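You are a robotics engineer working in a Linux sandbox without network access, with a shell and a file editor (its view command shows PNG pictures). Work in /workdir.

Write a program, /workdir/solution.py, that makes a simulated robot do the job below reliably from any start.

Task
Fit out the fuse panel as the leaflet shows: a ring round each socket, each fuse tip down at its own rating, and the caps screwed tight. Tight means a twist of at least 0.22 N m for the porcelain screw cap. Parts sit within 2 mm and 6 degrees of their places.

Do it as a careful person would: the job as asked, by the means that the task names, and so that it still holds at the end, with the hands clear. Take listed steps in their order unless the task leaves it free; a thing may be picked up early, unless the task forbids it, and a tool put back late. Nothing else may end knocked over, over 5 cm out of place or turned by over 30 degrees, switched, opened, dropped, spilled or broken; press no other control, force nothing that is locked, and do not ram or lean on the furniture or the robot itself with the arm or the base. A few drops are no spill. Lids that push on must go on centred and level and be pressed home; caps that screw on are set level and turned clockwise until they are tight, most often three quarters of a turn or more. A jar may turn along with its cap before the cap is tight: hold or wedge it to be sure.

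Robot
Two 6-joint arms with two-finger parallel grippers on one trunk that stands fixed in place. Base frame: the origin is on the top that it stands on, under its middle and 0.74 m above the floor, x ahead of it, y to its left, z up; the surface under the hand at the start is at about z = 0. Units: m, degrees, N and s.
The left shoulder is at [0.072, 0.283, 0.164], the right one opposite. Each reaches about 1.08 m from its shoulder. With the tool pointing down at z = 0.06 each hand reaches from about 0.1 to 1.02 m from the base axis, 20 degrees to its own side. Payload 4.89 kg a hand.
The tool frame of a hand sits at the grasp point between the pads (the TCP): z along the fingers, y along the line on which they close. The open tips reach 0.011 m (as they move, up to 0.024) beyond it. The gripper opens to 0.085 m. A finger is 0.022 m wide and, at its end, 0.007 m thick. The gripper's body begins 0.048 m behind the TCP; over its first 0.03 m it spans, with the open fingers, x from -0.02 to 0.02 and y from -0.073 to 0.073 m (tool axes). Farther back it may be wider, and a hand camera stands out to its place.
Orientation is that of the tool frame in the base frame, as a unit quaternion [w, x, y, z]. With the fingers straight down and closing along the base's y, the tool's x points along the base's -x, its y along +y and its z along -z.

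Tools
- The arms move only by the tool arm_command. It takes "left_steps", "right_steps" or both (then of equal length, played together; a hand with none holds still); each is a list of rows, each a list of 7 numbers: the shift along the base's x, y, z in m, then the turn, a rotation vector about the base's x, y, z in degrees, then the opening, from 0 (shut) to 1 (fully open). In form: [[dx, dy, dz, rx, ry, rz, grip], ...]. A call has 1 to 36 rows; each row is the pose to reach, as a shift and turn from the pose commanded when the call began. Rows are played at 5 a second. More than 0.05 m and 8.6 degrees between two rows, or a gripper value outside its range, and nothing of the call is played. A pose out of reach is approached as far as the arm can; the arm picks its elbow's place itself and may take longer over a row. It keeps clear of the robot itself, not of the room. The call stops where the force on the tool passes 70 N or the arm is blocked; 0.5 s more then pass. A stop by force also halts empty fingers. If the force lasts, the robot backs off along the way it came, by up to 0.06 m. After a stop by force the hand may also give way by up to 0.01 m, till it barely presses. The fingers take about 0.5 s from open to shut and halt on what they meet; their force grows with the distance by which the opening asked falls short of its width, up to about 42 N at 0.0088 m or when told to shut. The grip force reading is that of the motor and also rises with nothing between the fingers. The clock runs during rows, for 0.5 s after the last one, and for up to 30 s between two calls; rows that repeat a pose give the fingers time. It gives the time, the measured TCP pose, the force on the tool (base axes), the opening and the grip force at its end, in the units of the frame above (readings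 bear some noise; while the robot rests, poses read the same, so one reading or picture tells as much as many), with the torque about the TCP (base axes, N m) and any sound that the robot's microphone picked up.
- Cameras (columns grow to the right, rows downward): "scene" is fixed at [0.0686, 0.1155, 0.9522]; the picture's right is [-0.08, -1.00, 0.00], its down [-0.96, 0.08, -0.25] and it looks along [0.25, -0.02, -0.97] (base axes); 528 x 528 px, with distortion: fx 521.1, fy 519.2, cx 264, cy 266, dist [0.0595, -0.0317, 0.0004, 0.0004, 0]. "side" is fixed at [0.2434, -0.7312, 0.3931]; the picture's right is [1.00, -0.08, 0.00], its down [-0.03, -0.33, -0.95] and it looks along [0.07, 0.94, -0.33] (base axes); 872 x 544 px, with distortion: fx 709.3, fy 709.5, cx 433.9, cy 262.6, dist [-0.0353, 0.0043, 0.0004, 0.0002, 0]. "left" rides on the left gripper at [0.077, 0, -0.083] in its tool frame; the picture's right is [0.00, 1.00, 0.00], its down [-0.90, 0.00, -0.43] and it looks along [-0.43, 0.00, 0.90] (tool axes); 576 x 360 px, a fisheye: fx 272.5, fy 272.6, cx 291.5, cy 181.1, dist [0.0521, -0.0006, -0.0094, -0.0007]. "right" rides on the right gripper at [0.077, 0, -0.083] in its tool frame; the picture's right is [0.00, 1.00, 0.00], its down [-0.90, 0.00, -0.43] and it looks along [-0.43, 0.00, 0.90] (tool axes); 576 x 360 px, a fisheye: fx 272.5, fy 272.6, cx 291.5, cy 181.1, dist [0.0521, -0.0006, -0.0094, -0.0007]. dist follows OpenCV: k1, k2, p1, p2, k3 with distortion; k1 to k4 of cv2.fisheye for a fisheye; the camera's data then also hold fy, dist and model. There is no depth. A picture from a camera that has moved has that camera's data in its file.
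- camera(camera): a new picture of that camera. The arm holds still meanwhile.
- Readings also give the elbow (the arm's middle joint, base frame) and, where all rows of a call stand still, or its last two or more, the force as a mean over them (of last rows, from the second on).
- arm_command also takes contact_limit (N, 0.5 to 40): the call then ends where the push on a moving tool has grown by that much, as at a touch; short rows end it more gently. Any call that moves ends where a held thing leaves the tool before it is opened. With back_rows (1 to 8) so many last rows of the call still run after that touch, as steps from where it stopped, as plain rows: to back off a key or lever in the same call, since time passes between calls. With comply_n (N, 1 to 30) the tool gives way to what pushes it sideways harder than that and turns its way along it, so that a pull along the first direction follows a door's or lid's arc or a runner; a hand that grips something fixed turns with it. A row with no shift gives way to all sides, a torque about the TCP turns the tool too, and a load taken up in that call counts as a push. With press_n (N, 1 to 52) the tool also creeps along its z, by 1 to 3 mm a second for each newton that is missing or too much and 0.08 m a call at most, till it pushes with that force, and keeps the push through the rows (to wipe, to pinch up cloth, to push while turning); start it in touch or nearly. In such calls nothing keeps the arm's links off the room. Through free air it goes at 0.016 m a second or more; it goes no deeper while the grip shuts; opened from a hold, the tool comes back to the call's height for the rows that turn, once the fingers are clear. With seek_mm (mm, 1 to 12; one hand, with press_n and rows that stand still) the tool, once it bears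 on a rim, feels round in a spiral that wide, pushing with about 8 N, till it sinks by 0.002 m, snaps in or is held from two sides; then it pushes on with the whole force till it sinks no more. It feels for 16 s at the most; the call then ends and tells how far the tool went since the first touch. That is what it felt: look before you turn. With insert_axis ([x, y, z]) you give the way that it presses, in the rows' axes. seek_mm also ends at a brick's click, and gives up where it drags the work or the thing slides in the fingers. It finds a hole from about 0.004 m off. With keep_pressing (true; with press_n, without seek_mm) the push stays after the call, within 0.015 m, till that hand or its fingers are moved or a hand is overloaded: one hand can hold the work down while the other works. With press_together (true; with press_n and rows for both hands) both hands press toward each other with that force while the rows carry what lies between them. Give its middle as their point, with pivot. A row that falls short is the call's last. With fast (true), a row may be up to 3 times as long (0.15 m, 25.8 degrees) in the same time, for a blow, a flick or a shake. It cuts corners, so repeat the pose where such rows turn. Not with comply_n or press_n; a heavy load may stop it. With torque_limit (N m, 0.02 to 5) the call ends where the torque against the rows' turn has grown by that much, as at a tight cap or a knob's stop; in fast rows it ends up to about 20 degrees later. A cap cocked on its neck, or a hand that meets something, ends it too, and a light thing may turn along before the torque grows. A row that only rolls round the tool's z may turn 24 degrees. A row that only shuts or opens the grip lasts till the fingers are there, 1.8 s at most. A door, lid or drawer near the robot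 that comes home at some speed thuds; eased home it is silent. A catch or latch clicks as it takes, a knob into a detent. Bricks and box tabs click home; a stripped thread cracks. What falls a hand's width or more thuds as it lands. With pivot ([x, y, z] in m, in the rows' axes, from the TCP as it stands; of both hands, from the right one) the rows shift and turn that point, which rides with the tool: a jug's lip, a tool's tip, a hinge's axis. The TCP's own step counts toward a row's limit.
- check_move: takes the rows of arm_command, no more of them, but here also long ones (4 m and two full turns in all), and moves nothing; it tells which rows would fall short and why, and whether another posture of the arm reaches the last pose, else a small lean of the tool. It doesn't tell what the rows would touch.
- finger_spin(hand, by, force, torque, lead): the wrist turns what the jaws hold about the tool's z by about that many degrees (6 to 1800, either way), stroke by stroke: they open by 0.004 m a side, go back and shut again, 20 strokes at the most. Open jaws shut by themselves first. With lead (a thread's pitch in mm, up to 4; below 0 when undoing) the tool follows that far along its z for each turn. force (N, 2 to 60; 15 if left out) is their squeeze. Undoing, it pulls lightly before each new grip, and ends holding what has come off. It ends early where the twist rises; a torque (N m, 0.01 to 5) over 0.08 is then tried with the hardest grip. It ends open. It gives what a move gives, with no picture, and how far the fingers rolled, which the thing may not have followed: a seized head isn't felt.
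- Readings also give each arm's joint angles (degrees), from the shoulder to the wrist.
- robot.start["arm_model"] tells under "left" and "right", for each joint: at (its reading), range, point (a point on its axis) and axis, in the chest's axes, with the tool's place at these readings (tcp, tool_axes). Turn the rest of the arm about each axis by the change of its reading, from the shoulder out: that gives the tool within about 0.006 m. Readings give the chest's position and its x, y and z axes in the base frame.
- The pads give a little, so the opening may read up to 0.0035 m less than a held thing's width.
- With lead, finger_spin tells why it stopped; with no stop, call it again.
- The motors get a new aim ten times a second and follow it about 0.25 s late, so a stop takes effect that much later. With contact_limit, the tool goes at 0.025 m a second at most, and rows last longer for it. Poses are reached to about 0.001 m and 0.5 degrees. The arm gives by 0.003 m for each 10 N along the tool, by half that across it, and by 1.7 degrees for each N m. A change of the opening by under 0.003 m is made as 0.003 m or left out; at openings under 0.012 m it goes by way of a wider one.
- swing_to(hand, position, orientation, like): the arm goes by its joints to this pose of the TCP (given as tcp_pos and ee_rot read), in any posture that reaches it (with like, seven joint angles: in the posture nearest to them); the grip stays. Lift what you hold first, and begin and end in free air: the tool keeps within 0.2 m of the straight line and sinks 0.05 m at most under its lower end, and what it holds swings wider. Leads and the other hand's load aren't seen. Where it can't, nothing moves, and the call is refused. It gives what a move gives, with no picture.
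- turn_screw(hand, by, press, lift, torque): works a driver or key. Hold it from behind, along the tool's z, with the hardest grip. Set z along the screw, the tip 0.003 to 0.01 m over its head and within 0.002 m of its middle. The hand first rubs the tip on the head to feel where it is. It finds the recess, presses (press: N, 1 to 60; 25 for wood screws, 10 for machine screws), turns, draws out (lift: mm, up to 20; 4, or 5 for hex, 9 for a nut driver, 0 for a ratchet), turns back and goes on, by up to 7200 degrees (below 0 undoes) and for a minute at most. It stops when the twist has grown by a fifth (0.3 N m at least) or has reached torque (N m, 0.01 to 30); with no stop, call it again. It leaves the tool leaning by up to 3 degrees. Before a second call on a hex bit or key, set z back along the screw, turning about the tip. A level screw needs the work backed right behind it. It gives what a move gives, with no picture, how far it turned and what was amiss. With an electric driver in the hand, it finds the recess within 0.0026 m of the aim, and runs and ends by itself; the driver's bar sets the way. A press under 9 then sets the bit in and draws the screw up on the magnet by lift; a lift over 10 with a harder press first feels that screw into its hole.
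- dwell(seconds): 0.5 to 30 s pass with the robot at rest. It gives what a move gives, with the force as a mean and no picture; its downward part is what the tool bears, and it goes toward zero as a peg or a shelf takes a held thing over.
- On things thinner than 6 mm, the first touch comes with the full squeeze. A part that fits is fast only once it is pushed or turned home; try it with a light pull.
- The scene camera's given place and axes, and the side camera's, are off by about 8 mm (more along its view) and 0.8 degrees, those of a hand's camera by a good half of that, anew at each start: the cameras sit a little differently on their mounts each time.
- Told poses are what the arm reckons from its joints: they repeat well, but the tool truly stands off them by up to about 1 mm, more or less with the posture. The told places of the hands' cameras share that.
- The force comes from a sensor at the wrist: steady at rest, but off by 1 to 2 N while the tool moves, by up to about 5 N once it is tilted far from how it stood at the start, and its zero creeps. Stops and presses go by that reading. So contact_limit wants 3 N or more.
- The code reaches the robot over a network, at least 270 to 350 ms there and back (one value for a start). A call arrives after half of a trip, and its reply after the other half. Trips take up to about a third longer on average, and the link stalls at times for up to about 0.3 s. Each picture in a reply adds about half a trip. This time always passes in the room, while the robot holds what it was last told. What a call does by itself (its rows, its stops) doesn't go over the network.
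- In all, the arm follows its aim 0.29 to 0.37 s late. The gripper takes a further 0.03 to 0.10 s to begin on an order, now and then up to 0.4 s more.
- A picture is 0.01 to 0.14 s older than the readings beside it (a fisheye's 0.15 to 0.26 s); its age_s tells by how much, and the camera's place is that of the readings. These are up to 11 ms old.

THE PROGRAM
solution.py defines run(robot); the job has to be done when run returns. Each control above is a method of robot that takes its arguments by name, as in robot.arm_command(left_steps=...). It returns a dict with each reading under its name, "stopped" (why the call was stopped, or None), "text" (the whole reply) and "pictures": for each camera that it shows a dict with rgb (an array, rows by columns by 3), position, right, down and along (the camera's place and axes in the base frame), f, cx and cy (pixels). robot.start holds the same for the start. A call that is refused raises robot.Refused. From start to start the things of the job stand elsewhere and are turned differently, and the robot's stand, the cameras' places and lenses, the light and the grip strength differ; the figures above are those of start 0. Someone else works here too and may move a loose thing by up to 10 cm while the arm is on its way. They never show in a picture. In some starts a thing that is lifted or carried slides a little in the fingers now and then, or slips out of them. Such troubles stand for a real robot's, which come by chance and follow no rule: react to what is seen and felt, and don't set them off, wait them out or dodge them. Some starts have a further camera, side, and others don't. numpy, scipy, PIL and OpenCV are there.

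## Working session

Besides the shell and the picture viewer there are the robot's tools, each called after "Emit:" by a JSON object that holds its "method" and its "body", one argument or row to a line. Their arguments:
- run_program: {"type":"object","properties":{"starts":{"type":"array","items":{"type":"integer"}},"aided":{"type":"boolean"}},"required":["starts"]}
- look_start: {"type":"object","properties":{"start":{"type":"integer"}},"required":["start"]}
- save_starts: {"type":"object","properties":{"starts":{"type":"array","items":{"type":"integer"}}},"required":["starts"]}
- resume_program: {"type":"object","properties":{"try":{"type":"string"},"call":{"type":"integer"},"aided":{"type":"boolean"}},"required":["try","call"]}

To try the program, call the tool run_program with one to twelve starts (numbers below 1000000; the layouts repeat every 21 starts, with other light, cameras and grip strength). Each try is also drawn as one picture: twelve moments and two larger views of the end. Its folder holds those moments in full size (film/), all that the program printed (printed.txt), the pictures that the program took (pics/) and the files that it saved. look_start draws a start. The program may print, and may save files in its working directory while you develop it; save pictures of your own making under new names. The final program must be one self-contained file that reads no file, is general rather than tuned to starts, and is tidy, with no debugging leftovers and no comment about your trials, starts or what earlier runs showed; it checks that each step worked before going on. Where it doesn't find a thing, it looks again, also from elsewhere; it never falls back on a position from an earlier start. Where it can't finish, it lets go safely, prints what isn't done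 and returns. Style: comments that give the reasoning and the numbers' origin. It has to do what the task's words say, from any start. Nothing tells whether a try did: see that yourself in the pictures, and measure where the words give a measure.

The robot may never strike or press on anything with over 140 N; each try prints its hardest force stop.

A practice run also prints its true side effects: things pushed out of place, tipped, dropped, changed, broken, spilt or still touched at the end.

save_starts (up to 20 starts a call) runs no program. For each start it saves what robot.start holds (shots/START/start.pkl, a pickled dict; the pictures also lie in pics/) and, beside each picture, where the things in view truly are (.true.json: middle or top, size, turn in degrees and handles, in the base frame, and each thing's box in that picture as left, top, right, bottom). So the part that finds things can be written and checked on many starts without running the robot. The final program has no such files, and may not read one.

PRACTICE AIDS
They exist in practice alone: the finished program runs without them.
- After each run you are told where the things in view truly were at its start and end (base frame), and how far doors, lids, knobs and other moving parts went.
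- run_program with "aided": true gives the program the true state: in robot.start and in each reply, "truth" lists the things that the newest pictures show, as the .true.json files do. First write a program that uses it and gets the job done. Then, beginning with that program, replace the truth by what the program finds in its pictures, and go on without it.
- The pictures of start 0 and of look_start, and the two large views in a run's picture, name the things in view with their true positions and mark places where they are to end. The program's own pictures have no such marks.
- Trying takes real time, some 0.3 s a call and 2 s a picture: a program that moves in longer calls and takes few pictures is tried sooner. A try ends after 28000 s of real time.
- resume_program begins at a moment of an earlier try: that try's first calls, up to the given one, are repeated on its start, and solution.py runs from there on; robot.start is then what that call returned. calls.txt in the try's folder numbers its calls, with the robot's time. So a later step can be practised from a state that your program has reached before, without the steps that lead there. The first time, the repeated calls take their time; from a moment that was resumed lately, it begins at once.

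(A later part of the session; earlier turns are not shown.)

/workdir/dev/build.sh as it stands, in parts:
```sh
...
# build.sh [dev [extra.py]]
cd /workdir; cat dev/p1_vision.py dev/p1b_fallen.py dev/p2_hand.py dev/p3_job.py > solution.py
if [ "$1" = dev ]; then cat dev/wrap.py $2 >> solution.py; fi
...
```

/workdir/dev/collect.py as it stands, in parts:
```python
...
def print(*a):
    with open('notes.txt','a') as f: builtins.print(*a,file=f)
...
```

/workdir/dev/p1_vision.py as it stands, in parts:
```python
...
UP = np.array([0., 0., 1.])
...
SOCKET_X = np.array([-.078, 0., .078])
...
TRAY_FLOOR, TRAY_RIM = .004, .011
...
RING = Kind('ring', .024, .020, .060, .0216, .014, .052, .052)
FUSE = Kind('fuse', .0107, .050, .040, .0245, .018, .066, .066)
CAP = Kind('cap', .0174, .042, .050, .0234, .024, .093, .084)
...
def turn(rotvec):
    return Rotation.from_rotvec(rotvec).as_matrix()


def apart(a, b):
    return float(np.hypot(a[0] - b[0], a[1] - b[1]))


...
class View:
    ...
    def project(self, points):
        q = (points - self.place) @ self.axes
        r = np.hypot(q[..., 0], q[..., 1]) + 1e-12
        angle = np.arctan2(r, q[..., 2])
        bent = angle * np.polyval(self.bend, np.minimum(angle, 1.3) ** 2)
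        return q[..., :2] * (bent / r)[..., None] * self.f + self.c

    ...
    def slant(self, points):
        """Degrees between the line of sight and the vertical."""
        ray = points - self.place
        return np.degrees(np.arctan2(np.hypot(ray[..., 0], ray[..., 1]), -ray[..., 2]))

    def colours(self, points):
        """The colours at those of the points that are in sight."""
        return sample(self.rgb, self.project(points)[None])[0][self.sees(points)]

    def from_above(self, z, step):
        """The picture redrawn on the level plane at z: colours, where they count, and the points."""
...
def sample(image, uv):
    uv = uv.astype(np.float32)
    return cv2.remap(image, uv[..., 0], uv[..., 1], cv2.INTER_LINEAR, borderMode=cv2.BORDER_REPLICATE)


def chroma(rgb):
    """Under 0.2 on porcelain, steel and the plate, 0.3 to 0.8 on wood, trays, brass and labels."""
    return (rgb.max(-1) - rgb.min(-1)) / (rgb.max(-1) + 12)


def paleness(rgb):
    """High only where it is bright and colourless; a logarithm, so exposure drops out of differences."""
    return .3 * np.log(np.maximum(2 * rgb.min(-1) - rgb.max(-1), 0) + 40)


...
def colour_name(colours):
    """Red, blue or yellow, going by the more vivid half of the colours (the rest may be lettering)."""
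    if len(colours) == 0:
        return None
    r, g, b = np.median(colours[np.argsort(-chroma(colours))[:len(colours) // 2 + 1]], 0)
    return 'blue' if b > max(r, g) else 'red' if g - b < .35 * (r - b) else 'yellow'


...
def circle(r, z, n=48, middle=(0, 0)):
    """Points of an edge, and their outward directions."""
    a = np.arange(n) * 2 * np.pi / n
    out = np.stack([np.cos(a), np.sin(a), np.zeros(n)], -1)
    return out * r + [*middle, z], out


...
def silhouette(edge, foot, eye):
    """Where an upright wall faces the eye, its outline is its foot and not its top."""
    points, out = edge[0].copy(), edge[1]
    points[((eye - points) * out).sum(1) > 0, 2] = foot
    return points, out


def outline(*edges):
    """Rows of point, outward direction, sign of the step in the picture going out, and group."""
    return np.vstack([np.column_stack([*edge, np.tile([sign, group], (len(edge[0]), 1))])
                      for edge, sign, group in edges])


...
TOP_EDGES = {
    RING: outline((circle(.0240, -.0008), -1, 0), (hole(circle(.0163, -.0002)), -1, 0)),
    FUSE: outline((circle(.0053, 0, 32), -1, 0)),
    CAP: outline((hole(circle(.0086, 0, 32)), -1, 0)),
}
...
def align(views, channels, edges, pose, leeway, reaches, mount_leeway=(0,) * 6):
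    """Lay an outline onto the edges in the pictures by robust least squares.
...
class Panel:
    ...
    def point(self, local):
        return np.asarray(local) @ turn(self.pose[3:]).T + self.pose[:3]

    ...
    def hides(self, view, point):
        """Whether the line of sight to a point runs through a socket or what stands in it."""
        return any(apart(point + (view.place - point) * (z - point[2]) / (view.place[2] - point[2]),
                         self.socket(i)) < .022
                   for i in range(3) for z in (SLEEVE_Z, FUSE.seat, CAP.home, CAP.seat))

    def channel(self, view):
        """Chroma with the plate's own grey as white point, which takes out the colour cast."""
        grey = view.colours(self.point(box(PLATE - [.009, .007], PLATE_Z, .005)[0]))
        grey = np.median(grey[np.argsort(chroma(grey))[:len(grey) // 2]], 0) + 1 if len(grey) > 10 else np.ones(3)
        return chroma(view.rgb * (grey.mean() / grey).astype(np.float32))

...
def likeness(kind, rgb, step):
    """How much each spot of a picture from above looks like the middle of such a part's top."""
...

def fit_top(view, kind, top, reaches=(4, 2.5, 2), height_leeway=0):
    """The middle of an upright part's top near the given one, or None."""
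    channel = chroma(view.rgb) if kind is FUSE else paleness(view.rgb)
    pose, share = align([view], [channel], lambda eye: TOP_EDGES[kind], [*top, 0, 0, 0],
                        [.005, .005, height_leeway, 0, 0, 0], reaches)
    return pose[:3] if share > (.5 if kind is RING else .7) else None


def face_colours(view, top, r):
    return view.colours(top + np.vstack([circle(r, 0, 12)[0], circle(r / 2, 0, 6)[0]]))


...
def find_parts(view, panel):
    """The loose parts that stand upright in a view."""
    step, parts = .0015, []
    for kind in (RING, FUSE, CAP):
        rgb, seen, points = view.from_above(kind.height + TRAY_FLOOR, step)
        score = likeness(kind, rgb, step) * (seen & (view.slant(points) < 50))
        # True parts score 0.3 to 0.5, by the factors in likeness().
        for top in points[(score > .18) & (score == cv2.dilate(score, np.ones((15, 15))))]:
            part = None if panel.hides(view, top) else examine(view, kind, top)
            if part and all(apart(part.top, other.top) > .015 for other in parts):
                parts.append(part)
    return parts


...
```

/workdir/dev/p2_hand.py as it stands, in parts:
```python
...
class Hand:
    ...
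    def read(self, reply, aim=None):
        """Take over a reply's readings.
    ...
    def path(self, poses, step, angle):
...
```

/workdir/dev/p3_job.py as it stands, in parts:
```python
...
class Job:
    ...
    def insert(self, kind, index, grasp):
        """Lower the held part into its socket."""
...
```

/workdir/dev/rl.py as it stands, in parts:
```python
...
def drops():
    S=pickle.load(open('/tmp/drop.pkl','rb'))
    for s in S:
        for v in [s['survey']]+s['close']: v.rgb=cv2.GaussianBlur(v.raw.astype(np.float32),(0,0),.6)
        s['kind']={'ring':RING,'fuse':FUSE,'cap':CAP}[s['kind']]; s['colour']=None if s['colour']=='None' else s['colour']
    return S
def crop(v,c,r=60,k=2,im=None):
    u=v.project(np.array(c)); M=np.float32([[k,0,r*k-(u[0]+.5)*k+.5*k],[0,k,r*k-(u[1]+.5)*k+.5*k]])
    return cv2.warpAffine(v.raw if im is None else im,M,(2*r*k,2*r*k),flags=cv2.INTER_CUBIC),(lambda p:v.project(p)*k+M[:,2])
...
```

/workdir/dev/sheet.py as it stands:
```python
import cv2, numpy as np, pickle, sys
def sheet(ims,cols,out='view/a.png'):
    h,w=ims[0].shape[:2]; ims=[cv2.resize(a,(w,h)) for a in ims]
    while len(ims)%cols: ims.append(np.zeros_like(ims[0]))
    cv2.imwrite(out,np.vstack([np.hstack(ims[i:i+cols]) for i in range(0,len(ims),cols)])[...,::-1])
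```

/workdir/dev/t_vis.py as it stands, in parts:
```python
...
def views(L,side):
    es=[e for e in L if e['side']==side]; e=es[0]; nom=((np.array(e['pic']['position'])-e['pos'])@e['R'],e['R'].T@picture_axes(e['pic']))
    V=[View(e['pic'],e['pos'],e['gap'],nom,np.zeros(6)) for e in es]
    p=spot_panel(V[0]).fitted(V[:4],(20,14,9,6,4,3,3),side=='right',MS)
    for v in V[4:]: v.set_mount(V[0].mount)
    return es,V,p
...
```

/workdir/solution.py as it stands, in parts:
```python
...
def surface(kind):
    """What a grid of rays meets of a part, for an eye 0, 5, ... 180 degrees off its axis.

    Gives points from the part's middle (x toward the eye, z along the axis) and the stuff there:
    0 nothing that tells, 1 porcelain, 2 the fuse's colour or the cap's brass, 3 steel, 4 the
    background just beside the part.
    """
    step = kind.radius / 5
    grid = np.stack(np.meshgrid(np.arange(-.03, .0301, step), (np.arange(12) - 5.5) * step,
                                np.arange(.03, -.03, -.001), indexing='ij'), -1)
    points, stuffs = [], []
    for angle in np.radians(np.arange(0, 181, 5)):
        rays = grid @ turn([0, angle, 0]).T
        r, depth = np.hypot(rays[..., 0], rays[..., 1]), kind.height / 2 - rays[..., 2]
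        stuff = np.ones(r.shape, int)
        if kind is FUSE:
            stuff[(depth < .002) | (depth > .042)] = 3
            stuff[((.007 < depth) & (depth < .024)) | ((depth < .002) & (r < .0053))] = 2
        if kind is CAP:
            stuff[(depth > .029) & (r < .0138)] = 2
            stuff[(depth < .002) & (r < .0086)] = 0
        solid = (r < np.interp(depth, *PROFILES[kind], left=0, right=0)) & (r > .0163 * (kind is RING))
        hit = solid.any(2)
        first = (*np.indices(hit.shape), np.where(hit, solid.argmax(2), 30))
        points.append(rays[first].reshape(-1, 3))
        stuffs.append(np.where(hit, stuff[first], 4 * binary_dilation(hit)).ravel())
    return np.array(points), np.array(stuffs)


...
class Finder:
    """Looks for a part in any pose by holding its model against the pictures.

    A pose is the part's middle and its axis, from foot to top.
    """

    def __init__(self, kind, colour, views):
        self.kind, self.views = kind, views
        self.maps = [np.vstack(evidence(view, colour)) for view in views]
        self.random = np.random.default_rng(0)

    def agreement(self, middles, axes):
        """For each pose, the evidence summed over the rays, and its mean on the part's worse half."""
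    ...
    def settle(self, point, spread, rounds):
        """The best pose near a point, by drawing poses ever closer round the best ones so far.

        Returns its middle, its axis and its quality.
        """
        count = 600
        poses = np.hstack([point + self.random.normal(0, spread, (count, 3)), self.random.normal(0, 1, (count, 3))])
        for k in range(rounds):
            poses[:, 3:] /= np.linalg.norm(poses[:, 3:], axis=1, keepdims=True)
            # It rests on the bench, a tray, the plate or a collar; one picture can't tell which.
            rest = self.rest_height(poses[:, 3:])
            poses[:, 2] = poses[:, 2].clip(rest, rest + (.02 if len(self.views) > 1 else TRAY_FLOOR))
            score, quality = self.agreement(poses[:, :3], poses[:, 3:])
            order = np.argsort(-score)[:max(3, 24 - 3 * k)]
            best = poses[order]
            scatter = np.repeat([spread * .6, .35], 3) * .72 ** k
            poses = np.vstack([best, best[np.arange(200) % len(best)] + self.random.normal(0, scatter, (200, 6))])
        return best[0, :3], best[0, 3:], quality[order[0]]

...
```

```bash
cd /workdir && cat > dev/p1b_fallen.py <<'E'


# ------------------------------------------------------------------ parts that have fallen

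# Each part as a turned body: depths below its top, and its radius there.
PROFILES = {
    RING: ([0, .02], [.024, .024]),
    FUSE: ([0, .002, .003, .037, .042, .05], [.007, .007, .0107, .0107, .006, .006]),
    CAP: ([0, .002, .029, .0291, .042], [.0156, .0174, .0174, .0132, .0132]),
}
# What a line of sight may meet. COLOUR is the fuse's band and disc, or the cap's brass thread.
UNSURE, PORCELAIN, COLOUR, GREY, BESIDE = range(5)


@functools.cache
def surface(kind):
    """What a grid of rays meets of a part, for an eye 0, 5, ... 180 degrees off its axis.

    Gives points from the part's middle (x toward the eye, z along the axis) and the stuff there.
    """
    step = kind.radius / 5
    grid = np.stack(np.meshgrid(np.arange(-.03, .0301, step), (np.arange(12) - 5.5) * step,
                                np.arange(.03, -.03, -.001), indexing='ij'), -1)
    points, stuffs = [], []
    for angle in np.radians(np.arange(0, 181, 5)):
        rays = grid @ turn([0, angle, 0]).T
        r, depth = np.hypot(rays[..., 0], rays[..., 1]), kind.height / 2 - rays[..., 2]
        stuff = np.full(r.shape, PORCELAIN)
        if kind is RING:
            stuff[(.002 < depth) & (depth < .018)] = GREY  # its walls lie in shadow
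        if kind is FUSE:
            stuff[(depth < .002) | (depth > .042)] = GREY
            stuff[((.007 < depth) & (depth < .024)) | ((depth < .002) & (r < .0053))] = COLOUR
        if kind is CAP:
            stuff[(depth > .029) & (r < .0132)] = COLOUR
            stuff[(depth < .002) & (r < .0086)] = UNSURE
        solid = (r < np.interp(depth, *PROFILES[kind], left=0, right=0)) & (r > .0163 * (kind is RING))
        hit = solid.any(2)
        first = (*np.indices(hit.shape), np.where(hit, solid.argmax(2), 30))
        points.append(rays[first].reshape(-1, 3))
        stuffs.append(np.where(hit, stuff[first], BESIDE * binary_dilation(hit)).ravel())
    return np.array(points), np.array(stuffs)


def evidence(view, colour):
    """For each stuff, a picture of how much each pixel looks like it, from about -1 to 1."""
    def ramp(value, middle, width):
        return np.clip((value - middle) / width, -1, 1)

    def background(image, size):
        return cv2.medianBlur((image * 100).astype(np.uint8), size) / np.float32(100)

    r, g, b = np.moveaxis(view.rgb, -1, 0)
    pale = paleness(view.rgb)
    pale = ramp(pale - background(pale, 101), .08, .08)
    pale = cv2.morphologyEx(pale, cv2.MORPH_OPEN, np.ones((3, 3)))  # blue blurs into wood as a pale line
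    # The bench's wood has up to 0.3 of the one ratio and 0.35 of the other; brass has 0.45, yellow 0.6.
    red, golden = ramp((r - g) / (r + 12), .45, .1), ramp((g - b) / (g + 12), .5 if colour else .39, .1)
    hue = {'red': red, 'blue': ramp((b - r) / (b + 12), .15, .15)}.get(colour, np.minimum(golden, -red))
    hue = cv2.morphologyEx(hue, cv2.MORPH_CLOSE, np.ones((5, 5)))  # over the lettering
    hue -= background(hue + 1, 61) / 2  # blue tells nothing on a blue tray
    maps = 0 * r, pale, hue, ramp(chroma(view.rgb), .22, -.1) / 2, -(pale + 1) / 2
    return [cv2.GaussianBlur(image, (0, 0), 1) for image in maps]


def rest_height(kind, axes):
    """How high a part's middle is over its lowest point."""
    depth, radius = np.array(PROFILES[kind])
    return (np.outer(axes[:, 2], depth - kind.height / 2) + np.outer(np.hypot(axes[:, 0], axes[:, 1]), radius)).max(1)


class Finder:
    """Looks for a part in any pose by holding its model against the pictures.

    A pose is the part's middle and its axis, from foot to top.
    """

    def __init__(self, kind, colour, views):
        self.kind, self.views = kind, views
        self.maps = [evidence(view, colour) for view in views]
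        self.random = np.random.default_rng(0)

    def agreement(self, middles, axes):
        """For each pose, the evidence summed over the rays, and its mean for each stuff."""
        points, stuffs = surface(self.kind)
        sums, counts = np.zeros((2, 5, len(middles)))
        for view, maps in zip(self.views, self.maps):
            sight = view.place - middles
            sight /= np.linalg.norm(sight, axis=1, keepdims=True)
            side = np.cross(axes, sight)
            side /= np.linalg.norm(side, axis=1, keepdims=True) + 1e-12
            row = np.rint(np.degrees(np.arccos(np.clip((axes * sight).sum(1), -1, 1))) / 5).astype(int)
            uv = view.project(middles[:, None] + points[row] @ np.stack([np.cross(side, axes), side, axes], 1))
            for stuff in (PORCELAIN, COLOUR, GREY, BESIDE):
                sums[stuff] += (sample(maps[stuff], uv) * (stuffs[row] == stuff)).sum(1)
                counts[stuff] += (stuffs[row] == stuff).sum(1)
        return sums.sum(0), sums / np.maximum(counts, 1)

    def settle(self, point, rounds):
        """The best pose near a point, by drawing poses ever closer round the best ones so far."""
        poses = np.hstack([point + self.random.normal(0, .007, (600, 3)), self.random.normal(0, 1, (600, 3))])
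        for k in range(rounds):
            poses[:, 3:] /= np.linalg.norm(poses[:, 3:], axis=1, keepdims=True)
            # It rests on the bench, a tray, the plate or a collar; one picture can't tell which.
            rest = rest_height(self.kind, poses[:, 3:])
            poses[:, 2] = poses[:, 2].clip(rest, rest + (.02 if len(self.views) > 1 else TRAY_FLOOR))
            score, means = self.agreement(poses[:, :3], poses[:, 3:])
            order = np.argsort(-score)[:max(3, 24 - 3 * k)]
            best = poses[order]
            scatter = np.repeat([.004, .35], 3) * .72 ** k
            poses = np.vstack([best, best[np.arange(200) % len(best)] + self.random.normal(0, scatter, (200, 6))])
        return best[0, :3], best[0, 3:], means[:, order[0]]

    def spots(self):
        """Pale patches of about the part's size on a darker ground, in the first picture."""
        view, step = self.views[0], .002
        _, seen, points = view.from_above(.02, step)
        pale = sample(self.maps[0][PORCELAIN], view.project(points)).clip(0) * seen
        inner, outer = (cv2.GaussianBlur(pale, (0, 0), k * self.kind.radius / step) for k in (.7, 1.8))
        score = inner - outer
        peaks = (score > .1) & (score == cv2.dilate(score, np.ones((15, 15)))) & (view.slant(points) < 50)
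        return points[peaks]


def leaning_fuse(views, colour, near):
    """Middle and axis of a fuse near a point whose coloured disc faces upward, or None.

    Its collar hides its foot, so it is found by its top: the disc and, 5 mm lower, the shoulder.
    """
    def edges(eye):
        return np.vstack([TOP_EDGES[FUSE], outline((silhouette(circle(.0105, -.003), -.0069, eye), 1, 1))])

    best, found = .45, None  # a true fit has 0.8 and more
    for view in views:
        rgb, seen, points = view.from_above(FUSE.height, .0015)
        score = likeness(FUSE, rgb, .0015) * seen * (np.linalg.norm((points - near)[..., :2], axis=-1) < .03)
        top = points[np.unravel_index(score.argmax(), score.shape)]
        pose, share = align(views, [chroma(v.rgb) for v in views], edges, [*top, 0, 0, 0],
                            [.005, .005, .005, .4, .4, 0], (6, 4, 3, 2, 2))
        axis = turn(pose[3:]) @ UP
        if share > best and colour_name(face_colours(view, pose[:3], .003)) == colour:
            best, found = share, (pose[:3] - axis * FUSE.height / 2, axis)
    return found
E
cat > /tmp/b.py <<'E'
import sys; sys.path.insert(0,"/workdir/dev")
from rl import *
import time
S=drops(); ims=[]
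for i,s in enumerate(S):
    c=np.array(s['t']['centre']); v=s['survey']; k=s['kind']; F=Finder(k,s['colour'],[v]); t0=time.time()
    sp=F.spots(); up=find_parts(v,s['panel']); out=[]; hit=None
    for p in sp:
        if s['panel'].hides(v,p): continue
        m,a,me=F.settle(p,6)
        near=min(v.truth,key=lambda t:apart(t['centre'],m)); d=apart(near['centre'],m)
        if apart(m,c)<.025: hit=(round(apart(m,c)*1000),me[1:]); continue
        if d<.03 and 'tray' not in near['name'] and 'panel' not in near['name']: continue
        out.append(f'{(m[:2]*1000).round()}{me[[1,2,4]]}')
    print(i,k.name,s['colour'],s['t']['tilt'],'slant %.0f'%v.slant(c),'HIT',hit,len(sp),'false',len(out),' '.join(out[:3]),'%.1f'%(time.time()-t0))
E
python /tmp/b.py
```

```text
0 fuse blue 0 slant 16 HIT (18, array([ 0.47,  0.11, -0.04, -0.43])) 22 false 15 [ 477. -157.][ 0.72  0.23 -0.64] [369. -72.][ 0.81 -0.48 -0.58] [369. -68.][ 0.79 -0.44 -0.62] 2.4
1 ring None 0 slant 15 HIT (1, array([ 0.74,  0.  ,  0.24, -0.09])) 7 false 3 [214.  65.][ 0.63  0.   -0.46] [207. 338.][ 0.84  0.   -0.41] [146. 497.][ 0.63  0.   -0.24] 0.9
2 fuse red 90 slant 31 HIT None 26 false 18 [ 473. -130.][ 0.99  0.   -0.91] [313. -69.][ 0.66  0.   -0.52] [368. -74.][ 0.84  0.   -0.69] 2.4
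3 ring None 180 slant 19 HIT (1, array([ 0.77,  0.  ,  0.23, -0.07])) 17 false 7 [ 468. -187.][ 0.92  0.   -0.52] [ 328. -109.][ 0.47  0.   -0.33] [377. -65.][ 0.61  0.   -0.17] 1.1
4 fuse yellow 0 slant 21 HIT (8, array([ 0.78, -0.01, -0.03, -0.51])) 26 false 15 [ 315. -114.][ 0.74  0.   -0.77] [331. -96.][ 0.59  0.   -0.55] [371. -62.][ 0.39  0.   -0.48] 2.3
5 cap None 0 slant 15 HIT (0, array([ 0.92,  0.  ,  0.  , -0.36])) 17 false 12 [ 135. -479.][ 0.76  0.   -0.68] [ 469. -338.][-0.05  0.   -0.33] [ 463. -300.][ 0.03  0.   -0.36] 1.2
6 cap None 90 slant 22 HIT (4, array([ 0.91,  0.41,  0.  , -0.49])) 11 false 8 [ 472. -201.][ 0.85  0.   -0.74] [ 462. -197.][ 0.92 -1.   -0.57] [ 462. -145.][ 0.87 -1.   -0.6 ] 0.9
7 cap None 91 slant 13 HIT (3, array([ 0.86,  0.43,  0.  , -0.28])) 11 false 7 [ 568. -208.][ 0.76 -1.   -0.54] [ 465. -199.][ 0.77 -1.   -0.44] [ 465. -129.][ 0.71 -1.   -0.48] 0.8
8 fuse blue 121 slant 6 HIT (1, array([ 0.41,  0.66,  0.4 , -0.07])) 32 false 17 [ 489. -148.][ 0.84 -0.19 -0.76] [478. -94.][ 0.96 -1.   -0.75] [270. -55.][ 0.49  0.43 -0.36] 2.2
9 ring None 0 slant 16 HIT (1, array([ 0.86,  0.  , -0.22, -0.2 ])) 9 false 6 [246. -35.][ 0.7   0.   -0.29] [176. -50.][ 0.37  0.   -0.38] [318.   8.][ 0.54  0.   -0.33] 0.9
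10 fuse red 90 slant 5 HIT (1, array([ 0.66,  0.57,  0.01, -0.11])) 33 false 21 [ 229. -253.][ 0.78  0.   -0.77] [462. -46.][ 0.97  0.   -0.91] [253. -59.][ 0.66  0.01 -0.49] 2.2
11 ring None 0 slant 15 HIT (3, array([ 0.83,  0.  ,  0.31, -0.14])) 10 false 6 [310.   8.][ 0.6   0.   -0.33] [329.  88.][ 0.97  0.   -0.56] [461. 188.][ 0.89  0.   -0.41] 0.8
12 fuse yellow 90 slant 19 HIT (1, array([ 0.8 ,  0.66,  0.23, -0.33])) 34 false 21 [ 227. -119.][ 0.15  0.   -0.47] [ 466. -107.][ 0.99  0.   -0.91] [255. -52.][ 0.85  0.   -0.71] 2.3
13 cap None 90 slant 44 HIT None 16 false 9 [ 474. -190.][ 0.97 -1.   -0.69] [187. -71.][ 0.25  0.   -0.5 ] [468. -80.][ 0.96 -1.   -0.71] 1.1
14 cap None 0 slant 22 HIT (1, array([ 0.95, -1.  ,  0.  , -0.42])) 18 false 12 [ 140. -472.][ 0.58  0.   -0.61] [ 471. -331.][ 0.17  0.   -0.41] [ 238. -275.][ 0.12  0.   -0.38] 1.2
15 cap None 180 slant 28 HIT (2, array([ 0.8 ,  0.4 ,  0.  , -0.23])) 13 false 9 [ 481. -347.][ 0.12  0.   -0.3 ] [ 622. -270.][-0.08  0.   -0.22] [ 570. -205.][ 0.41 -1.   -0.32] 1.2
16 fuse blue 0 slant 15 HIT (17, array([ 0.41,  0.21,  0.03, -0.39])) 24 false 16 [460. -27.][ 0.96  0.   -0.89] [352.   7.][ 0.1   0.   -0.43] [340.  58.][ 0.63  0.   -0.51] 2.4
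17 ring None 0 slant 4 HIT (2, array([ 0.76,  0.  ,  0.25, -0.12])) 15 false 9 [ 303. -102.][ 0.55  0.   -0.39] [469. -91.][ 0.93  0.   -0.57] [246. -88.][ 0.72  0.   -0.32] 1.3
18 fuse red 90 slant 10 HIT (1, array([ 0.45,  0.46,  0.5 , -0.1 ])) 34 false 20 [ 476. -236.][ 0.99  0.   -0.94] [ 472. -155.][ 0.92  0.   -0.76] [ 302. -142.][ 0.59  0.   -0.63] 3.0
19 ring None 0 slant 14 HIT (3, array([ 0.78,  0.  ,  0.42, -0.24])) 10 false 7 [353.  66.][ 0.5   0.   -0.35] [320.  79.][ 0.5   0.   -0.48] [459. 153.][ 0.86  0.   -0.43] 1.0
20 fuse yellow 109 slant 11 HIT (1, array([ 0.63,  0.6 ,  0.32, -0.14])) 32 false 17 [ 472. -147.][ 0.95  0.   -0.85] [ 215. -115.][ 0.61  0.   -0.67] [ 247. -110.][ 0.8   0.   -0.69] 2.6
21 cap None 0 slant 12 HIT (3, array([ 0.82,  0.  ,  0.  , -0.2 ])) 16 false 10 [ 129. -485.][ 0.55  0.   -0.65] [ 468. -334.][-0.    0.   -0.33] [ 467. -229.][ 0.91 -1.   -0.59] 1.3
22 cap None 90 slant 20 HIT (2, array([ 0.94,  0.22,  0.  , -0.41])) 18 false 12 [ 473. -344.][ 0.04  0.   -0.29] [ 471. -230.][ 0.89 -1.   -0.52] [ 296. -138.][ 0.52  0.   -0.49] 1.3
23 cap None 0 slant 13 HIT (2, array([ 0.88,  0.  ,  0.  , -0.33])) 12 false 9 [ 591. -368.][ 0.02  0.   -0.33] [ 560. -246.][ 0.67 -1.   -0.62] [ 583. -248.][ 0.98 -1.   -0.78] 1.2
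24 fuse blue 2 slant 15 HIT (17, array([ 0.21,  0.4 ,  0.15, -0.32])) 20 false 11 [454. -76.][ 0.99  0.   -0.92] [341.   6.][ 0.7   0.   -0.79] [347.  57.][ 0.21  0.   -0.33] 2.0
25 ring None 163 slant 30 HIT (4, array([ 0.84,  0.  ,  0.22, -0.18])) 7 false 3 [175.  23.][ 0.76  0.   -0.44] [177.  72.][ 0.63  0.   -0.4 ] [222. 319.][ 0.64  0.   -0.35] 1.0
26 fuse red 99 slant 26 HIT (14, array([ 0.54,  0.39, -0.07, -0.33])) 29 false 17 [449. -97.][ 0.99  0.   -0.94] [451. -57.][ 0.75  0.   -0.79] [339.   6.][ 0.86  0.   -0.81] 2.6
27 ring None 164 slant 18 HIT (1, array([ 0.76,  0.  ,  0.22, -0.15])) 16 false 7 [ 462. -128.][ 0.92  0.   -0.42] [379.   3.][ 0.76  0.   -0.28] [239.  10.][ 0.42  0.   -0.34] 1.3
28 fuse yellow 180 slant 22 HIT (3, array([ 0.96, -0.99,  0.5 , -0.6 ])) 32 false 19 [450. -53.][ 0.84  0.   -0.86] [372.  -0.][ 0.65  0.   -0.63] [262.   6.][ 0.82  0.   -0.74] 2.7
29 cap None 0 slant 16 HIT (1, array([ 0.92, -1.  ,  0.  , -0.35])) 15 false 10 [ 136. -472.][ 0.89 -1.   -0.73] [ 463. -335.][ 0.19  0.   -0.48] [ 462. -286.][ 0.1  0.  -0.4] 1.2
30 cap None 90 slant 21 HIT (3, array([ 0.93,  0.46,  0.  , -0.46])) 18 false 11 [ 333. -254.][ 0.19 -0.48 -0.09] [ 581. -207.][ 0.88 -0.99 -0.67] [ 562. -201.][ 0.84 -1.   -0.6 ] 1.3
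31 cap None 90 slant 34 HIT (19, array([ 0.75,  0.34,  0.  , -0.37])) 17 false 13 [ 586. -367.][ 0.01  0.   -0.33] [ 477. -334.][ 0.01  0.   -0.32] [ 631. -277.][-0.07 -0.22 -0.15] 1.3
32 fuse blue 11 slant 15 HIT (20, array([ 0.26,  0.29, -0.14, -0.36])) 21 false 13 [470. -45.][ 0.93  0.   -0.88] [371.  -7.][ 0.5   0.   -0.61] [317.  20.][ 0.56  0.   -0.47] 2.2
33 ring None 0 slant 24 HIT (1, array([ 0.85,  0.  ,  0.36, -0.22])) 9 false 6 [191. -44.][ 0.76  0.   -0.26] [256.  -7.][ 0.75  0.   -0.28] [324.  31.][ 0.77  0.   -0.26] 1.0
34 fuse red 25 slant 15 HIT (8, array([ 0.89, -1.  , -0.02, -0.61])) 21 false 11 [ 464. -109.][ 0.99  0.   -0.92] [303. -44.][ 0.28  0.   -0.51] [274.  -4.][ 0.71  0.   -0.55] 2.1
35 ring None 0 slant 15 HIT (2, array([ 0.8 ,  0.  ,  0.39, -0.24])) 9 false 4 [325.  32.][ 0.76  0.   -0.25] [477. 154.][ 0.9   0.   -0.45] [148. 467.][ 0.9   0.   -0.72] 1.0
36 fuse yellow 90 slant 16 HIT (1, array([ 0.68,  0.59,  0.36, -0.27])) 35 false 22 [ 477. -156.][ 0.98  0.   -0.93] [465. -79.][ 0.98  0.   -0.92] [228. -77.][ 0.28  0.   -0.32] 2.4
37 cap None 90 slant 12 HIT (1, array([ 0.83,  0.54,  0.  , -0.11])) 15 false 9 [ 136. -478.][ 0.77  0.   -0.69] [ 471. -345.][ 0.12  0.   -0.34] [ 243. -299.][ 0.    0.   -0.33] 1.0
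38 cap None 90 slant 21 HIT (3, array([ 0.94,  0.3 ,  0.  , -0.51])) 11 false 7 [ 474. -346.][ 0.06  0.   -0.32] [ 540. -238.][ 0.77 -0.97 -0.56] [ 475. -224.][ 0.95 -1.   -0.68] 0.8
39 cap None 0 slant 15 HIT (1, array([ 0.84,  0.  ,  0.  , -0.33])) 12 false 9 [ 617. -250.][ 0.97 -1.   -0.81] [ 589. -243.][ 0.94 -0.98 -0.65] [ 475. -225.][ 0.81 -1.   -0.47] 0.9
40 fuse blue 16 slant 15 HIT (8, array([ 0.71, -0.22,  0.09, -0.42])) 24 false 16 [459. -59.][ 0.96  0.   -0.85] [392.  21.][ 0.96  0.   -0.84] [464.  18.][ 0.73  0.   -0.75] 1.8
41 ring None 0 slant 17 HIT (1, array([ 0.83,  0.  , -0.12, -0.16])) 8 false 5 [257. -58.][ 0.66  0.   -0.29] [173. -41.][ 0.96  0.   -0.64] [328.  74.][ 0.95  0.   -0.57] 0.8
42 fuse red 118 slant 26 HIT (1, array([ 0.73,  0.66,  0.06, -0.23])) 29 false 16 [ 483. -224.][ 0.76  0.   -0.71] [ 454. -199.][ 0.96  0.   -0.86] [ 457. -141.][ 0.97  0.   -0.88] 2.2
43 ring None 180 slant 10 HIT (1, array([ 0.79,  0.  , -0.06, -0.11])) 17 false 8 [ 462. -163.][ 0.85  0.   -0.47] [259. -68.][ 0.44  0.   -0.22] [329. -18.][ 0.43  0.   -0.31] 1.1
44 fuse yellow 115 slant 28 HIT (20, array([ 0.54,  0.45,  0.24, -0.48])) 34 false 21 [ 148. -351.][ 0.26  0.   -0.55] [ 209. -114.][ 0.94  0.   -0.82] [470. -93.][ 0.98  0.   -0.9 ] 2.6
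45 cap None 0 slant 14 HIT (1, array([ 0.89,  0.  ,  0.  , -0.31])) 17 false 11 [ 136. -494.][ 0.84 -1.   -0.78] [ 463. -329.][ 0.15  0.   -0.46] [ 464. -289.][ 0.21  0.   -0.43] 1.3
46 cap None 90 slant 26 HIT None 17 false 11 [ 496. -219.][ 0.34 -0.88 -0.49] [ 462. -201.][ 0.91 -1.   -0.53] [ 212. -106.][ 0.54  0.   -0.42] 1.2
47 cap None 90 slant 25 HIT (0, array([ 0.82,  0.64,  0.  , -0.2 ])) 24 false 15 [ 269. -295.][-0.08  0.   -0.27] [ 321. -153.][ 0.13  0.   -0.37] [ 461. -138.][ 0.89 -1.   -0.47] 1.4
48 fuse blue 90 slant 21 HIT (0, array([ 0.89,  0.65,  0.06, -0.36])) 32 false 19 [ 463. -156.][ 0.94  0.   -0.82] [467. -48.][ 0.98  0.   -0.92] [310. -10.][ 0.61  0.25 -0.37] 2.3
49 fuse red 90 slant 26 HIT (3, array([ 0.8 ,  0.47, -0.05, -0.27])) 27 false 16 [460. -93.][ 0.99  0.   -0.95] [271.  19.][ 0.24  0.   -0.48] [348.   4.][ 0.87  0.   -0.7 ] 2.0
50 ring None 0 slant 13 HIT (1, array([ 0.82,  0.  , -0.1 , -0.14])) 10 false 5 [184.  56.][ 0.78  0.   -0.44] [326.  80.][ 0.48  0.   -0.26] [254.  99.][ 0.61  0.   -0.28] 0.9
51 fuse yellow 90 slant 13 HIT (1, array([ 0.64,  0.72,  0.09, -0.18])) 34 false 21 [466. -37.][ 1.    0.   -0.98] [352. -11.][ 0.37  0.67 -0.38] [346.  -9.][ 0.37  0.68 -0.32] 2.5
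52 cap None 180 slant 13 HIT None 20 false 11 [ 189. -304.][-0.04  0.   -0.21] [ 231. -257.][-0.08  0.   -0.24] [464. -98.][ 0.93 -1.   -0.54] 1.3
53 cap None 0 slant 14 HIT (1, array([ 0.89,  0.  ,  0.  , -0.57])) 17 false 13 [ 228. -446.][ 0.27  0.   -0.46] [  99. -375.][-0.02  0.   -0.42] [ 475. -346.][ 0.24  0.   -0.33] 1.1
54 cap None 0 slant 14 HIT (0, array([ 0.88,  0.  ,  0.  , -0.5 ])) 17 false 14 [ 241. -435.][ 0.08  0.   -0.42] [  51. -400.][ 0.5   0.   -0.56] [ 478. -340.][ 0.13  0.   -0.3 ] 1.1
55 fuse blue 90 slant 15 HIT (1, array([ 0.6 ,  0.84,  0.33, -0.12])) 32 false 18 [ 146. -307.][ 0.5   0.   -0.58] [ 458. -201.][ 0.95  0.   -0.87] [ 325. -128.][ 0.15  0.   -0.5 ] 2.6
56 ring None 0 slant 20 HIT None 9 false 6 [230.   7.][ 0.45  0.   -0.24] [270.  45.][ 0.64  0.   -0.28] [458.  78.][ 0.85  0.   -0.41] 1.0
57 fuse red 90 slant 20 HIT (2, array([ 0.43,  0.41,  0.3 , -0.13])) 32 false 21 [ 143. -303.][ 0.22  0.   -0.53] [493. -68.][ 0.99  0.   -0.91] [157. -46.][ 0.11  0.   -0.31] 2.8
58 ring None 32 slant 16 HIT (1, array([ 0.65,  0.  ,  0.49, -0.12])) 13 false 4 [ 469. -167.][ 0.96  0.   -0.59] [460.  73.][ 0.93  0.   -0.48] [232. 316.][ 1.    0.   -0.65] 1.1
59 fuse yellow 90 slant 25 HIT (1, array([ 0.83,  0.5 ,  0.05, -0.35])) 23 false 13 [ 452. -103.][ 0.83  0.   -0.79] [276. -12.][ 0.06  0.2  -0.17] [187.   4.][ 0.59  0.   -0.45] 2.1
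60 cap None 180 slant 9 HIT None 17 false 13 [  83. -354.][-0.   0.  -0.3] [ 357. -361.][ 0.62  0.   -0.48] [ 189. -313.][ 0.35  0.   -0.39] 1.3
61 cap None 0 slant 14 HIT (1, array([ 0.88,  0.  ,  0.  , -0.46])) 15 false 12 [ 364. -462.][ 0.63  0.   -0.53] [ 228. -447.][ 0.18  0.   -0.43] [ 481. -357.][ 0.07 -0.31 -0.15] 1.2
62 cap None 180 slant 24 HIT (1, array([ 0.63,  0.35,  0.  , -0.12])) 15 false 8 [ 472. -272.][ 0.9  -1.   -0.66] [ 462. -172.][ 0.93 -0.45 -0.59] [273. -27.][ 0.27  0.21 -0.13] 1.2
```

```bash
cd /workdir && cat > /tmp/c.py <<'E'
import sys; sys.path.insert(0,"/workdir/dev")
from rl import *
S=drops(); ims=[]
for i in (2,13,46,52,56,60,44,31):
    s=S[i]; v=s['survey']; c=np.array(s['t']['centre']); F=Finder(s['kind'],s['colour'],[v])
    im,f=crop(v,c,40,2); ims.append(cv2.putText(im,str(i),(3,15),0,.55,(255,255,0),2))
    e=np.dstack([F.maps[0][2],F.maps[0][1],F.maps[0][1]]); im,f=crop(v,c,40,2,(e.clip(-1,1)*127+127).astype(np.uint8))
    for p in F.spots(): cv2.circle(im,tuple(f(p).astype(int).tolist()),3,(0,0,255),-1)
    ims.append(im); print(i,c,s['panel'].hides(v,c))
sheet(ims,8)
E
python /tmp/c.py
```

```text
2 [0.11 0.1  0.01] False
13 [ 0.41 -0.02  0.02] False
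46 [ 0.14 -0.18  0.02] False
52 [ 0.23 -0.05  0.02] False
56 [0.27 0.25 0.01] False
60 [ 0.18 -0.15  0.02] False
44 [0.3  0.08 0.02] False
31 [ 0.51 -0.24  0.02] False
```

View /workdir/view/a.png

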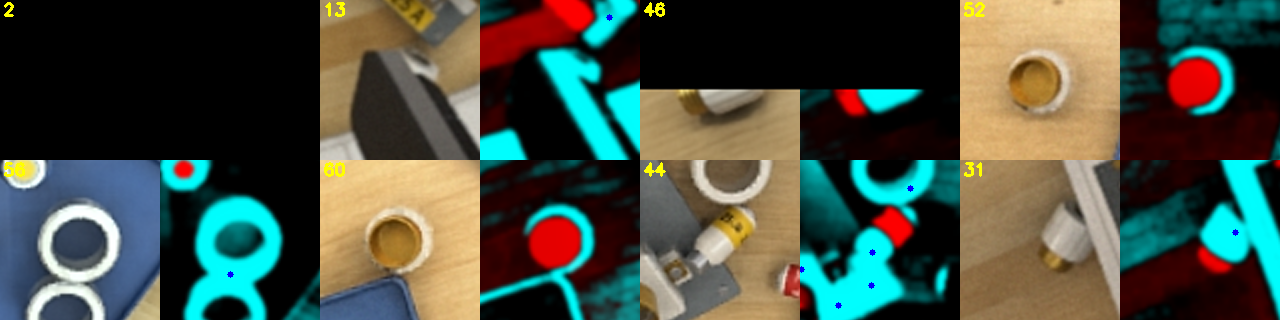

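```bash
cd /workdir && python - <<'E'
s=open('dev/p1b_fallen.py').read()
a=s.index("    def spots(self):"); b=s.index("def leaning_fuse")
s=s[:a]+'''
def suspects(view, kind, colour, panel):
    """Places where a picture may show such a part in any pose, each with a quality."""
    step, finder = .002, Finder(kind, colour, [view])
    _, seen, points = view.from_above(.02, step)
    pale, hue = (sample(finder.maps[0][stuff], view.project(points)) for stuff in (PORCELAIN, COLOUR))
    blur = lambda image, scale: cv2.GaussianBlur(image.clip(0) * seen, (0, 0), scale * kind.radius / step)
    score = blur(pale, .7) - blur(pale, 1.8) if kind is RING else blur(pale, .9) * blur(hue + .5, .9)
    found = []
    for spot in points[peaks(score * (view.slant(points) < 50), .06)]:
        if not panel.hides(view, spot):
            middle, _, means = finder.settle(spot, 6)
            if on_bench(view, kind, middle) and not panel.covers(middle):
                found.append((quality(kind, means), middle))
    if kind is FUSE:  # in a collar, little but its top is to be seen
        rgb, seen, points = view.from_above(FUSE.height, step)
        found += [(0., top) for top in points[peaks(likeness(FUSE, rgb, step) * seen, .15)]
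                  if colour_name(face_colours(view, top, .002)) == colour and on_bench(view, kind, top)
                  and not panel.hides(view, top)]
    return found


def quality(kind, means):
    return (means[PORCELAIN] if kind is RING else min(means[PORCELAIN], means[COLOUR])) + means[BESIDE] / 2


'''+s[b:]
open('dev/p1b_fallen.py','w').write(s)
s=open('dev/p1_vision.py').read()
s=s.replace('''def fit_top(''','''def peaks(score, least):
    return (score > least) & (score == cv2.dilate(score, np.ones((15, 15))))


def on_bench(view, kind, point):
    """Whether there is wood or a tray round a point, unlike round the drawings in the leaflet."""
    around = view.colours(circle(kind.radius + .008, TRAY_FLOOR)[0] + point * [1, 1, 0])
    return len(around) >= 16 and np.mean(chroma(around) > .2) > .3


def fit_top(''',1)
s=s.replace("points[(score > .18) & (score == cv2.dilate(score, np.ones((15, 15))))]","points[peaks(score, .18)]")
s=s.replace('''    def channel(self, view):''','''    def covers(self, point):
        """Whether a point lies over one of the porcelain blocks or its terminals."""
        x, y, _ = (point - self.pose[:3]) @ turn(self.pose[3:])
        x, y = np.abs(x - SOCKET_X).min(), abs(y)
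        return (x < .026 and y < .026) or (x < .014 and y < .041)

    def channel(self, view):''',1)
open('dev/p1_vision.py','w').write(s)
E
cat > /tmp/b.py <<'E'
import sys; sys.path.insert(0,"/workdir/dev")
from rl import *
import time
S=drops(); ims=[]; Q=[]
for i,s in enumerate(S):
    c=np.array(s['t']['centre']); v=s['survey']; k=s['kind']; t0=time.time()
    if k is not RING and s['t']['tilt']<3: continue
    out=[]; hit=None
    for q,m in sorted(suspects(v,k,s['colour'],s['panel']),key=lambda t:-t[0]):
        near=min(v.truth,key=lambda t:apart(t['centre'],m)); d=apart(near['centre'],m)
        if apart(m,c)<.02: hit=hit or '%d mm q %.2f rank %d'%(round(apart(m,c)*1000),q,len(out)); continue
        if d<.025 and 'tray' not in near['name'] and 'panel' not in near['name']: continue
        out.append(f'{(m[:2]*1000).round()} {q:.2f}')
        if q>0: ims.append(cv2.putText(crop(v,m,30,2)[0],f'{i} {q:.2f}',(3,15),0,.5,(255,255,0),2))
    print(i,s['colour'] or k.name,s['t']['tilt'],'HIT',hit,'| false',len(out),' '.join(out[:2]),'%.1f'%(time.time()-t0))
sheet(ims[:60],10)
E
python /tmp/b.py
```

```text
1 ring 0 HIT 1 mm q 0.74 rank 0 | false 3 [213. 325.] 0.62 [214.  65.] 0.40 0.5
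2 red 90 HIT None | false 2 [376. -29.] 0.00 [352.  -5.] 0.00 0.2
3 ring 180 HIT 1 mm q 0.73 rank 0 | false 7 [475. 144.] 0.68 [471. -62.] 0.66 0.6
6 cap 90 HIT 3 mm q 0.10 rank 0 | false 0  0.2
7 cap 91 HIT 3 mm q 0.29 rank 0 | false 0  0.2
8 blue 121 HIT 1 mm q 0.38 rank 1 | false 11 [338. 273.] 0.55 [217. 293.] 0.33 1.6
9 ring 0 HIT 1 mm q 0.72 rank 0 | false 5 [323.  88.] 0.59 [183. 216.] 0.52 0.5
10 red 90 HIT 1 mm q 0.51 rank 0 | false 0  0.4
11 ring 0 HIT 0 mm q 0.80 rank 0 | false 7 [329.  90.] 0.66 [467. 189.] 0.66 0.6
12 yellow 90 HIT 1 mm q 0.49 rank 0 | false 0  0.4
13 cap 90 HIT None | false 0  0.2
15 cap 180 HIT 2 mm q 0.29 rank 0 | false 1 [371.  10.] 0.28 0.3
17 ring 0 HIT 2 mm q 0.71 rank 0 | false 6 [458. 147.] 0.69 [ 474. -172.] 0.69 0.7
18 red 90 HIT None | false 2 [260.  36.] 0.00 [270.  68.] 0.00 0.3
19 ring 0 HIT 2 mm q 0.71 rank 0 | false 8 [ 85. 529.] 0.66 [472. -89.] 0.66 0.5
20 yellow 109 HIT 1 mm q 0.53 rank 0 | false 0  0.3
22 cap 90 HIT None | false 0  0.1
25 ring 163 HIT 2 mm q 0.70 rank 0 | false 4 [173.  26.] 0.59 [178.  77.] 0.55 0.4
26 red 99 HIT 1 mm q 0.46 rank 0 | false 5 [367.  96.] 0.00 [331.  98.] 0.00 0.5
27 ring 164 HIT 0 mm q 0.67 rank 1 | false 6 [ 462. -128.] 0.70 [380.   3.] 0.64 0.7
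28 yellow 180 HIT None | false 2 [ 351. -141.] 0.00 [183. 102.] -0.02 0.3
30 cap 90 HIT 4 mm q 0.23 rank 0 | false 0  0.2
31 cap 90 HIT None | false 0  0.2
32 blue 11 HIT 7 mm q 0.00 rank 3 | false 6 [400. 285.] 0.27 [678. 237.] 0.10 1.1
33 ring 0 HIT 1 mm q 0.66 rank 1 | false 4 [477. -63.] 0.66 [481. 153.] 0.64 0.6
34 red 25 HIT 9 mm q 0.00 rank 2 | false 2 [291.  57.] 0.00 [319.  75.] 0.00 0.3
35 ring 0 HIT 2 mm q 0.69 rank 0 | false 5 [475. 154.] 0.68 [ 90. 535.] 0.67 0.5
36 yellow 90 HIT 1 mm q 0.46 rank 0 | false 0  0.3
37 cap 90 HIT 1 mm q 0.56 rank 0 | false 0  0.3
38 cap 90 HIT 4 mm q 0.18 rank 0 | false 0  0.3
40 blue 16 HIT 7 mm q 0.00 rank 1 | false 2 [330. 283.] 0.10 [359. 281.] -0.10 0.7
41 ring 0 HIT 4 mm q 0.68 rank 0 | false 5 [173. -41.] 0.65 [314.  57.] 0.57 0.5
42 red 118 HIT 0 mm q 0.52 rank 0 | false 1 [270. -84.] -0.11 0.4
43 ring 180 HIT 1 mm q 0.74 rank 0 | false 8 [471. -29.] 0.70 [476. 173.] 0.70 0.7
44 yellow 115 HIT 2 mm q 0.46 rank 0 | false 0  0.5
46 cap 90 HIT None | false 1 [379.   3.] 0.33 0.2
47 cap 90 HIT 1 mm q 0.55 rank 0 | false 1 [380.   0.] 0.35 0.3
48 blue 90 HIT 1 mm q 0.47 rank 1 | false 8 [339. 274.] 0.50 [340. 275.] 0.46 1.5
49 red 90 HIT 2 mm q 0.36 rank 0 | false 1 [157. 495.] -0.15 0.4
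50 ring 0 HIT 0 mm q 0.76 rank 0 | false 6 [184.  56.] 0.56 [193. 105.] 0.51 0.5
51 yellow 90 HIT 1 mm q 0.56 rank 0 | false 0  0.4
52 cap 180 HIT None | false 0  0.2
55 blue 90 HIT 1 mm q 0.54 rank 0 | false 13 [217. 293.] 0.34 [339. 268.] 0.33 1.7
56 ring 0 HIT None | false 7 [461.  77.] 0.69 [131. 497.] 0.61 0.5
57 red 90 HIT 1 mm q 0.35 rank 0 | false 1 [141. -77.] 0.00 0.3
58 ring 32 HIT 1 mm q 0.58 rank 4 | false 6 [421. 183.] 0.83 [460.  73.] 0.69 0.6
59 yellow 90 HIT 1 mm q 0.34 rank 0 | false 0  0.3
60 cap 180 HIT None | false 1 [313.  -9.] 0.32 0.2
62 cap 180 HIT 2 mm q 0.28 rank 0 | false 1 [316.  -6.] 0.25 0.2
```

```bash
cd /workdir && python - <<'E'
s=open('dev/p1b_fallen.py').read()
s=s.replace("(view.slant(points) < 50), .06)]","(view.slant(points) < 50), .06 if kind is RING else .02)]")
s=s.replace("""    return (means[PORCELAIN] if kind is RING else min(means[PORCELAIN], means[COLOUR])) + means[BESIDE] / 2
""","""    if kind is RING:
        return means[PORCELAIN] + 1.5 * means[BESIDE] - .2
    return min(means[PORCELAIN], means[COLOUR]) + means[BESIDE] / 2
""")
open('dev/p1b_fallen.py','w').write(s)
E
python /tmp/b.py | awk '{print}' | grep -v "rank 0 | false 0" | cut -c1-110
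```

```text
1 ring 0 HIT 1 mm q 0.46 rank 0 | false 3 [213. 325.] 0.02 [143. 495.] -0.06 0.4
2 red 90 HIT None | false 3 [376. -29.] 0.00 [352.  -5.] 0.00 0.4
3 ring 180 HIT 1 mm q 0.46 rank 0 | false 7 [377. -65.] 0.15 [475. 144.] 0.05 0.5
6 cap 90 HIT 3 mm q 0.10 rank 0 | false 1 [371. -79.] -1.20 0.3
7 cap 91 HIT 3 mm q 0.29 rank 0 | false 1 [ 461. -193.] -1.22 0.2
8 blue 121 HIT 1 mm q 0.38 rank 2 | false 12 [351. 263.] 0.56 [337. 271.] 0.56 1.3
9 ring 0 HIT 1 mm q 0.32 rank 0 | false 5 [183. 216.] -0.02 [318.   8.] -0.16 0.4
10 red 90 HIT 0 mm q 0.52 rank 0 | false 1 [144. 415.] -0.40 0.4
11 ring 0 HIT 0 mm q 0.32 rank 0 | false 7 [329.  90.] -0.07 [467. 189.] -0.08 0.5
13 cap 90 HIT None | false 0  0.2
15 cap 180 HIT 2 mm q 0.29 rank 0 | false 2 [371.   9.] 0.28 [ 476. -192.] -1.24 0.3
17 ring 0 HIT 2 mm q 0.37 rank 0 | false 6 [458. 147.] 0.04 [ 474. -172.] 0.02 0.6
18 red 90 HIT None | false 3 [260.  36.] 0.00 [270.  68.] 0.00 0.3
19 ring 0 HIT 2 mm q 0.27 rank 0 | false 8 [458. 152.] 0.02 [578. 166.] -0.00 0.4
22 cap 90 HIT 3 mm q 0.02 rank 0 | false 1 [ 472. -230.] -1.27 0.3
25 ring 163 HIT 2 mm q 0.29 rank 0 | false 4 [173.  26.] -0.01 [178.  77.] -0.04 0.4
26 red 99 HIT 1 mm q 0.45 rank 0 | false 5 [367.  96.] 0.00 [331.  98.] 0.00 0.5
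27 ring 164 HIT 0 mm q 0.34 rank 0 | false 6 [380.   3.] 0.18 [ 462. -128.] 0.07 0.6
28 yellow 180 HIT None | false 2 [184. 102.] 0.01 [ 351. -141.] 0.00 0.4
30 cap 90 HIT 4 mm q 0.23 rank 0 | false 3 [377. -16.] -0.36 [ 457. -159.] -0.58 0.4
31 cap 90 HIT 19 mm q 0.19 rank 0 | false 2 [ 459. -162.] -0.56 [383.  -7.] -1.34 0.3
32 blue 11 HIT 19 mm q 0.10 rank 2 | false 7 [399. 284.] 0.31 [673. 235.] 0.19 1.1
33 ring 0 HIT 1 mm q 0.27 rank 0 | false 4 [144. 453.] -0.03 [477. -63.] -0.18 0.5
34 red 25 HIT 9 mm q 0.00 rank 2 | false 3 [291.  57.] 0.00 [319.  75.] 0.00 0.4
35 ring 0 HIT 2 mm q 0.26 rank 0 | false 5 [475. 154.] 0.01 [474. -90.] -0.12 0.4
37 cap 90 HIT 1 mm q 0.52 rank 0 | false 1 [ 473. -218.] -1.36 0.4
38 cap 90 HIT 4 mm q 0.18 rank 0 | false 1 [ 476. -226.] -1.33 0.4
40 blue 16 HIT 7 mm q 0.00 rank 1 | false 3 [329. 284.] 0.11 [358. 281.] -0.11 0.9
41 ring 0 HIT 4 mm q 0.34 rank 0 | false 5 [141. 495.] 0.06 [221. 322.] -0.13 0.5
42 red 118 HIT 0 mm q 0.52 rank 0 | false 1 [270. -84.] -0.11 0.4
43 ring 180 HIT 1 mm q 0.43 rank 0 | false 8 [476. 173.] 0.08 [336.  67.] 0.05 0.7
46 cap 90 HIT None | false 2 [378.   3.] 0.30 [ 459. -199.] -1.25 0.3
47 cap 90 HIT 1 mm q 0.55 rank 0 | false 1 [380.   0.] 0.35 0.3
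48 blue 90 HIT 1 mm q 0.47 rank 1 | false 8 [339. 274.] 0.50 [340. 275.] 0.46 1.4
49 red 90 HIT 2 mm q 0.35 rank 0 | false 2 [156. 499.] -0.20 [471. -87.] -0.46 0.4
50 ring 0 HIT 0 mm q 0.42 rank 0 | false 6 [254.  99.] -0.01 [184.  56.] -0.08 0.5
52 cap 180 HIT 2 mm q 0.34 rank 0 | false 1 [450. 120.] -0.53 0.4
55 blue 90 HIT 1 mm q 0.54 rank 0 | false 13 [340. 271.] 0.36 [217. 292.] 0.34 1.8
56 ring 0 HIT None | false 7 [318.  18.] 0.09 [461.  77.] 0.01 0.5
57 red 90 HIT 2 mm q 0.36 rank 0 | false 2 [141. -77.] 0.00 [163. -56.] -1.13 0.4
58 ring 32 HIT 1 mm q 0.26 rank 1 | false 6 [421. 183.] 0.49 [460.  73.] 0.01 0.6
60 cap 180 HIT 1 mm q 0.30 rank 1 | false 4 [312.  -8.] 0.32 [ 455. -157.] -0.69 0.4
62 cap 180 HIT 1 mm q 0.27 rank 0 | false 5 [317.  -7.] 0.24 [521. 114.] -0.44 0.5
```

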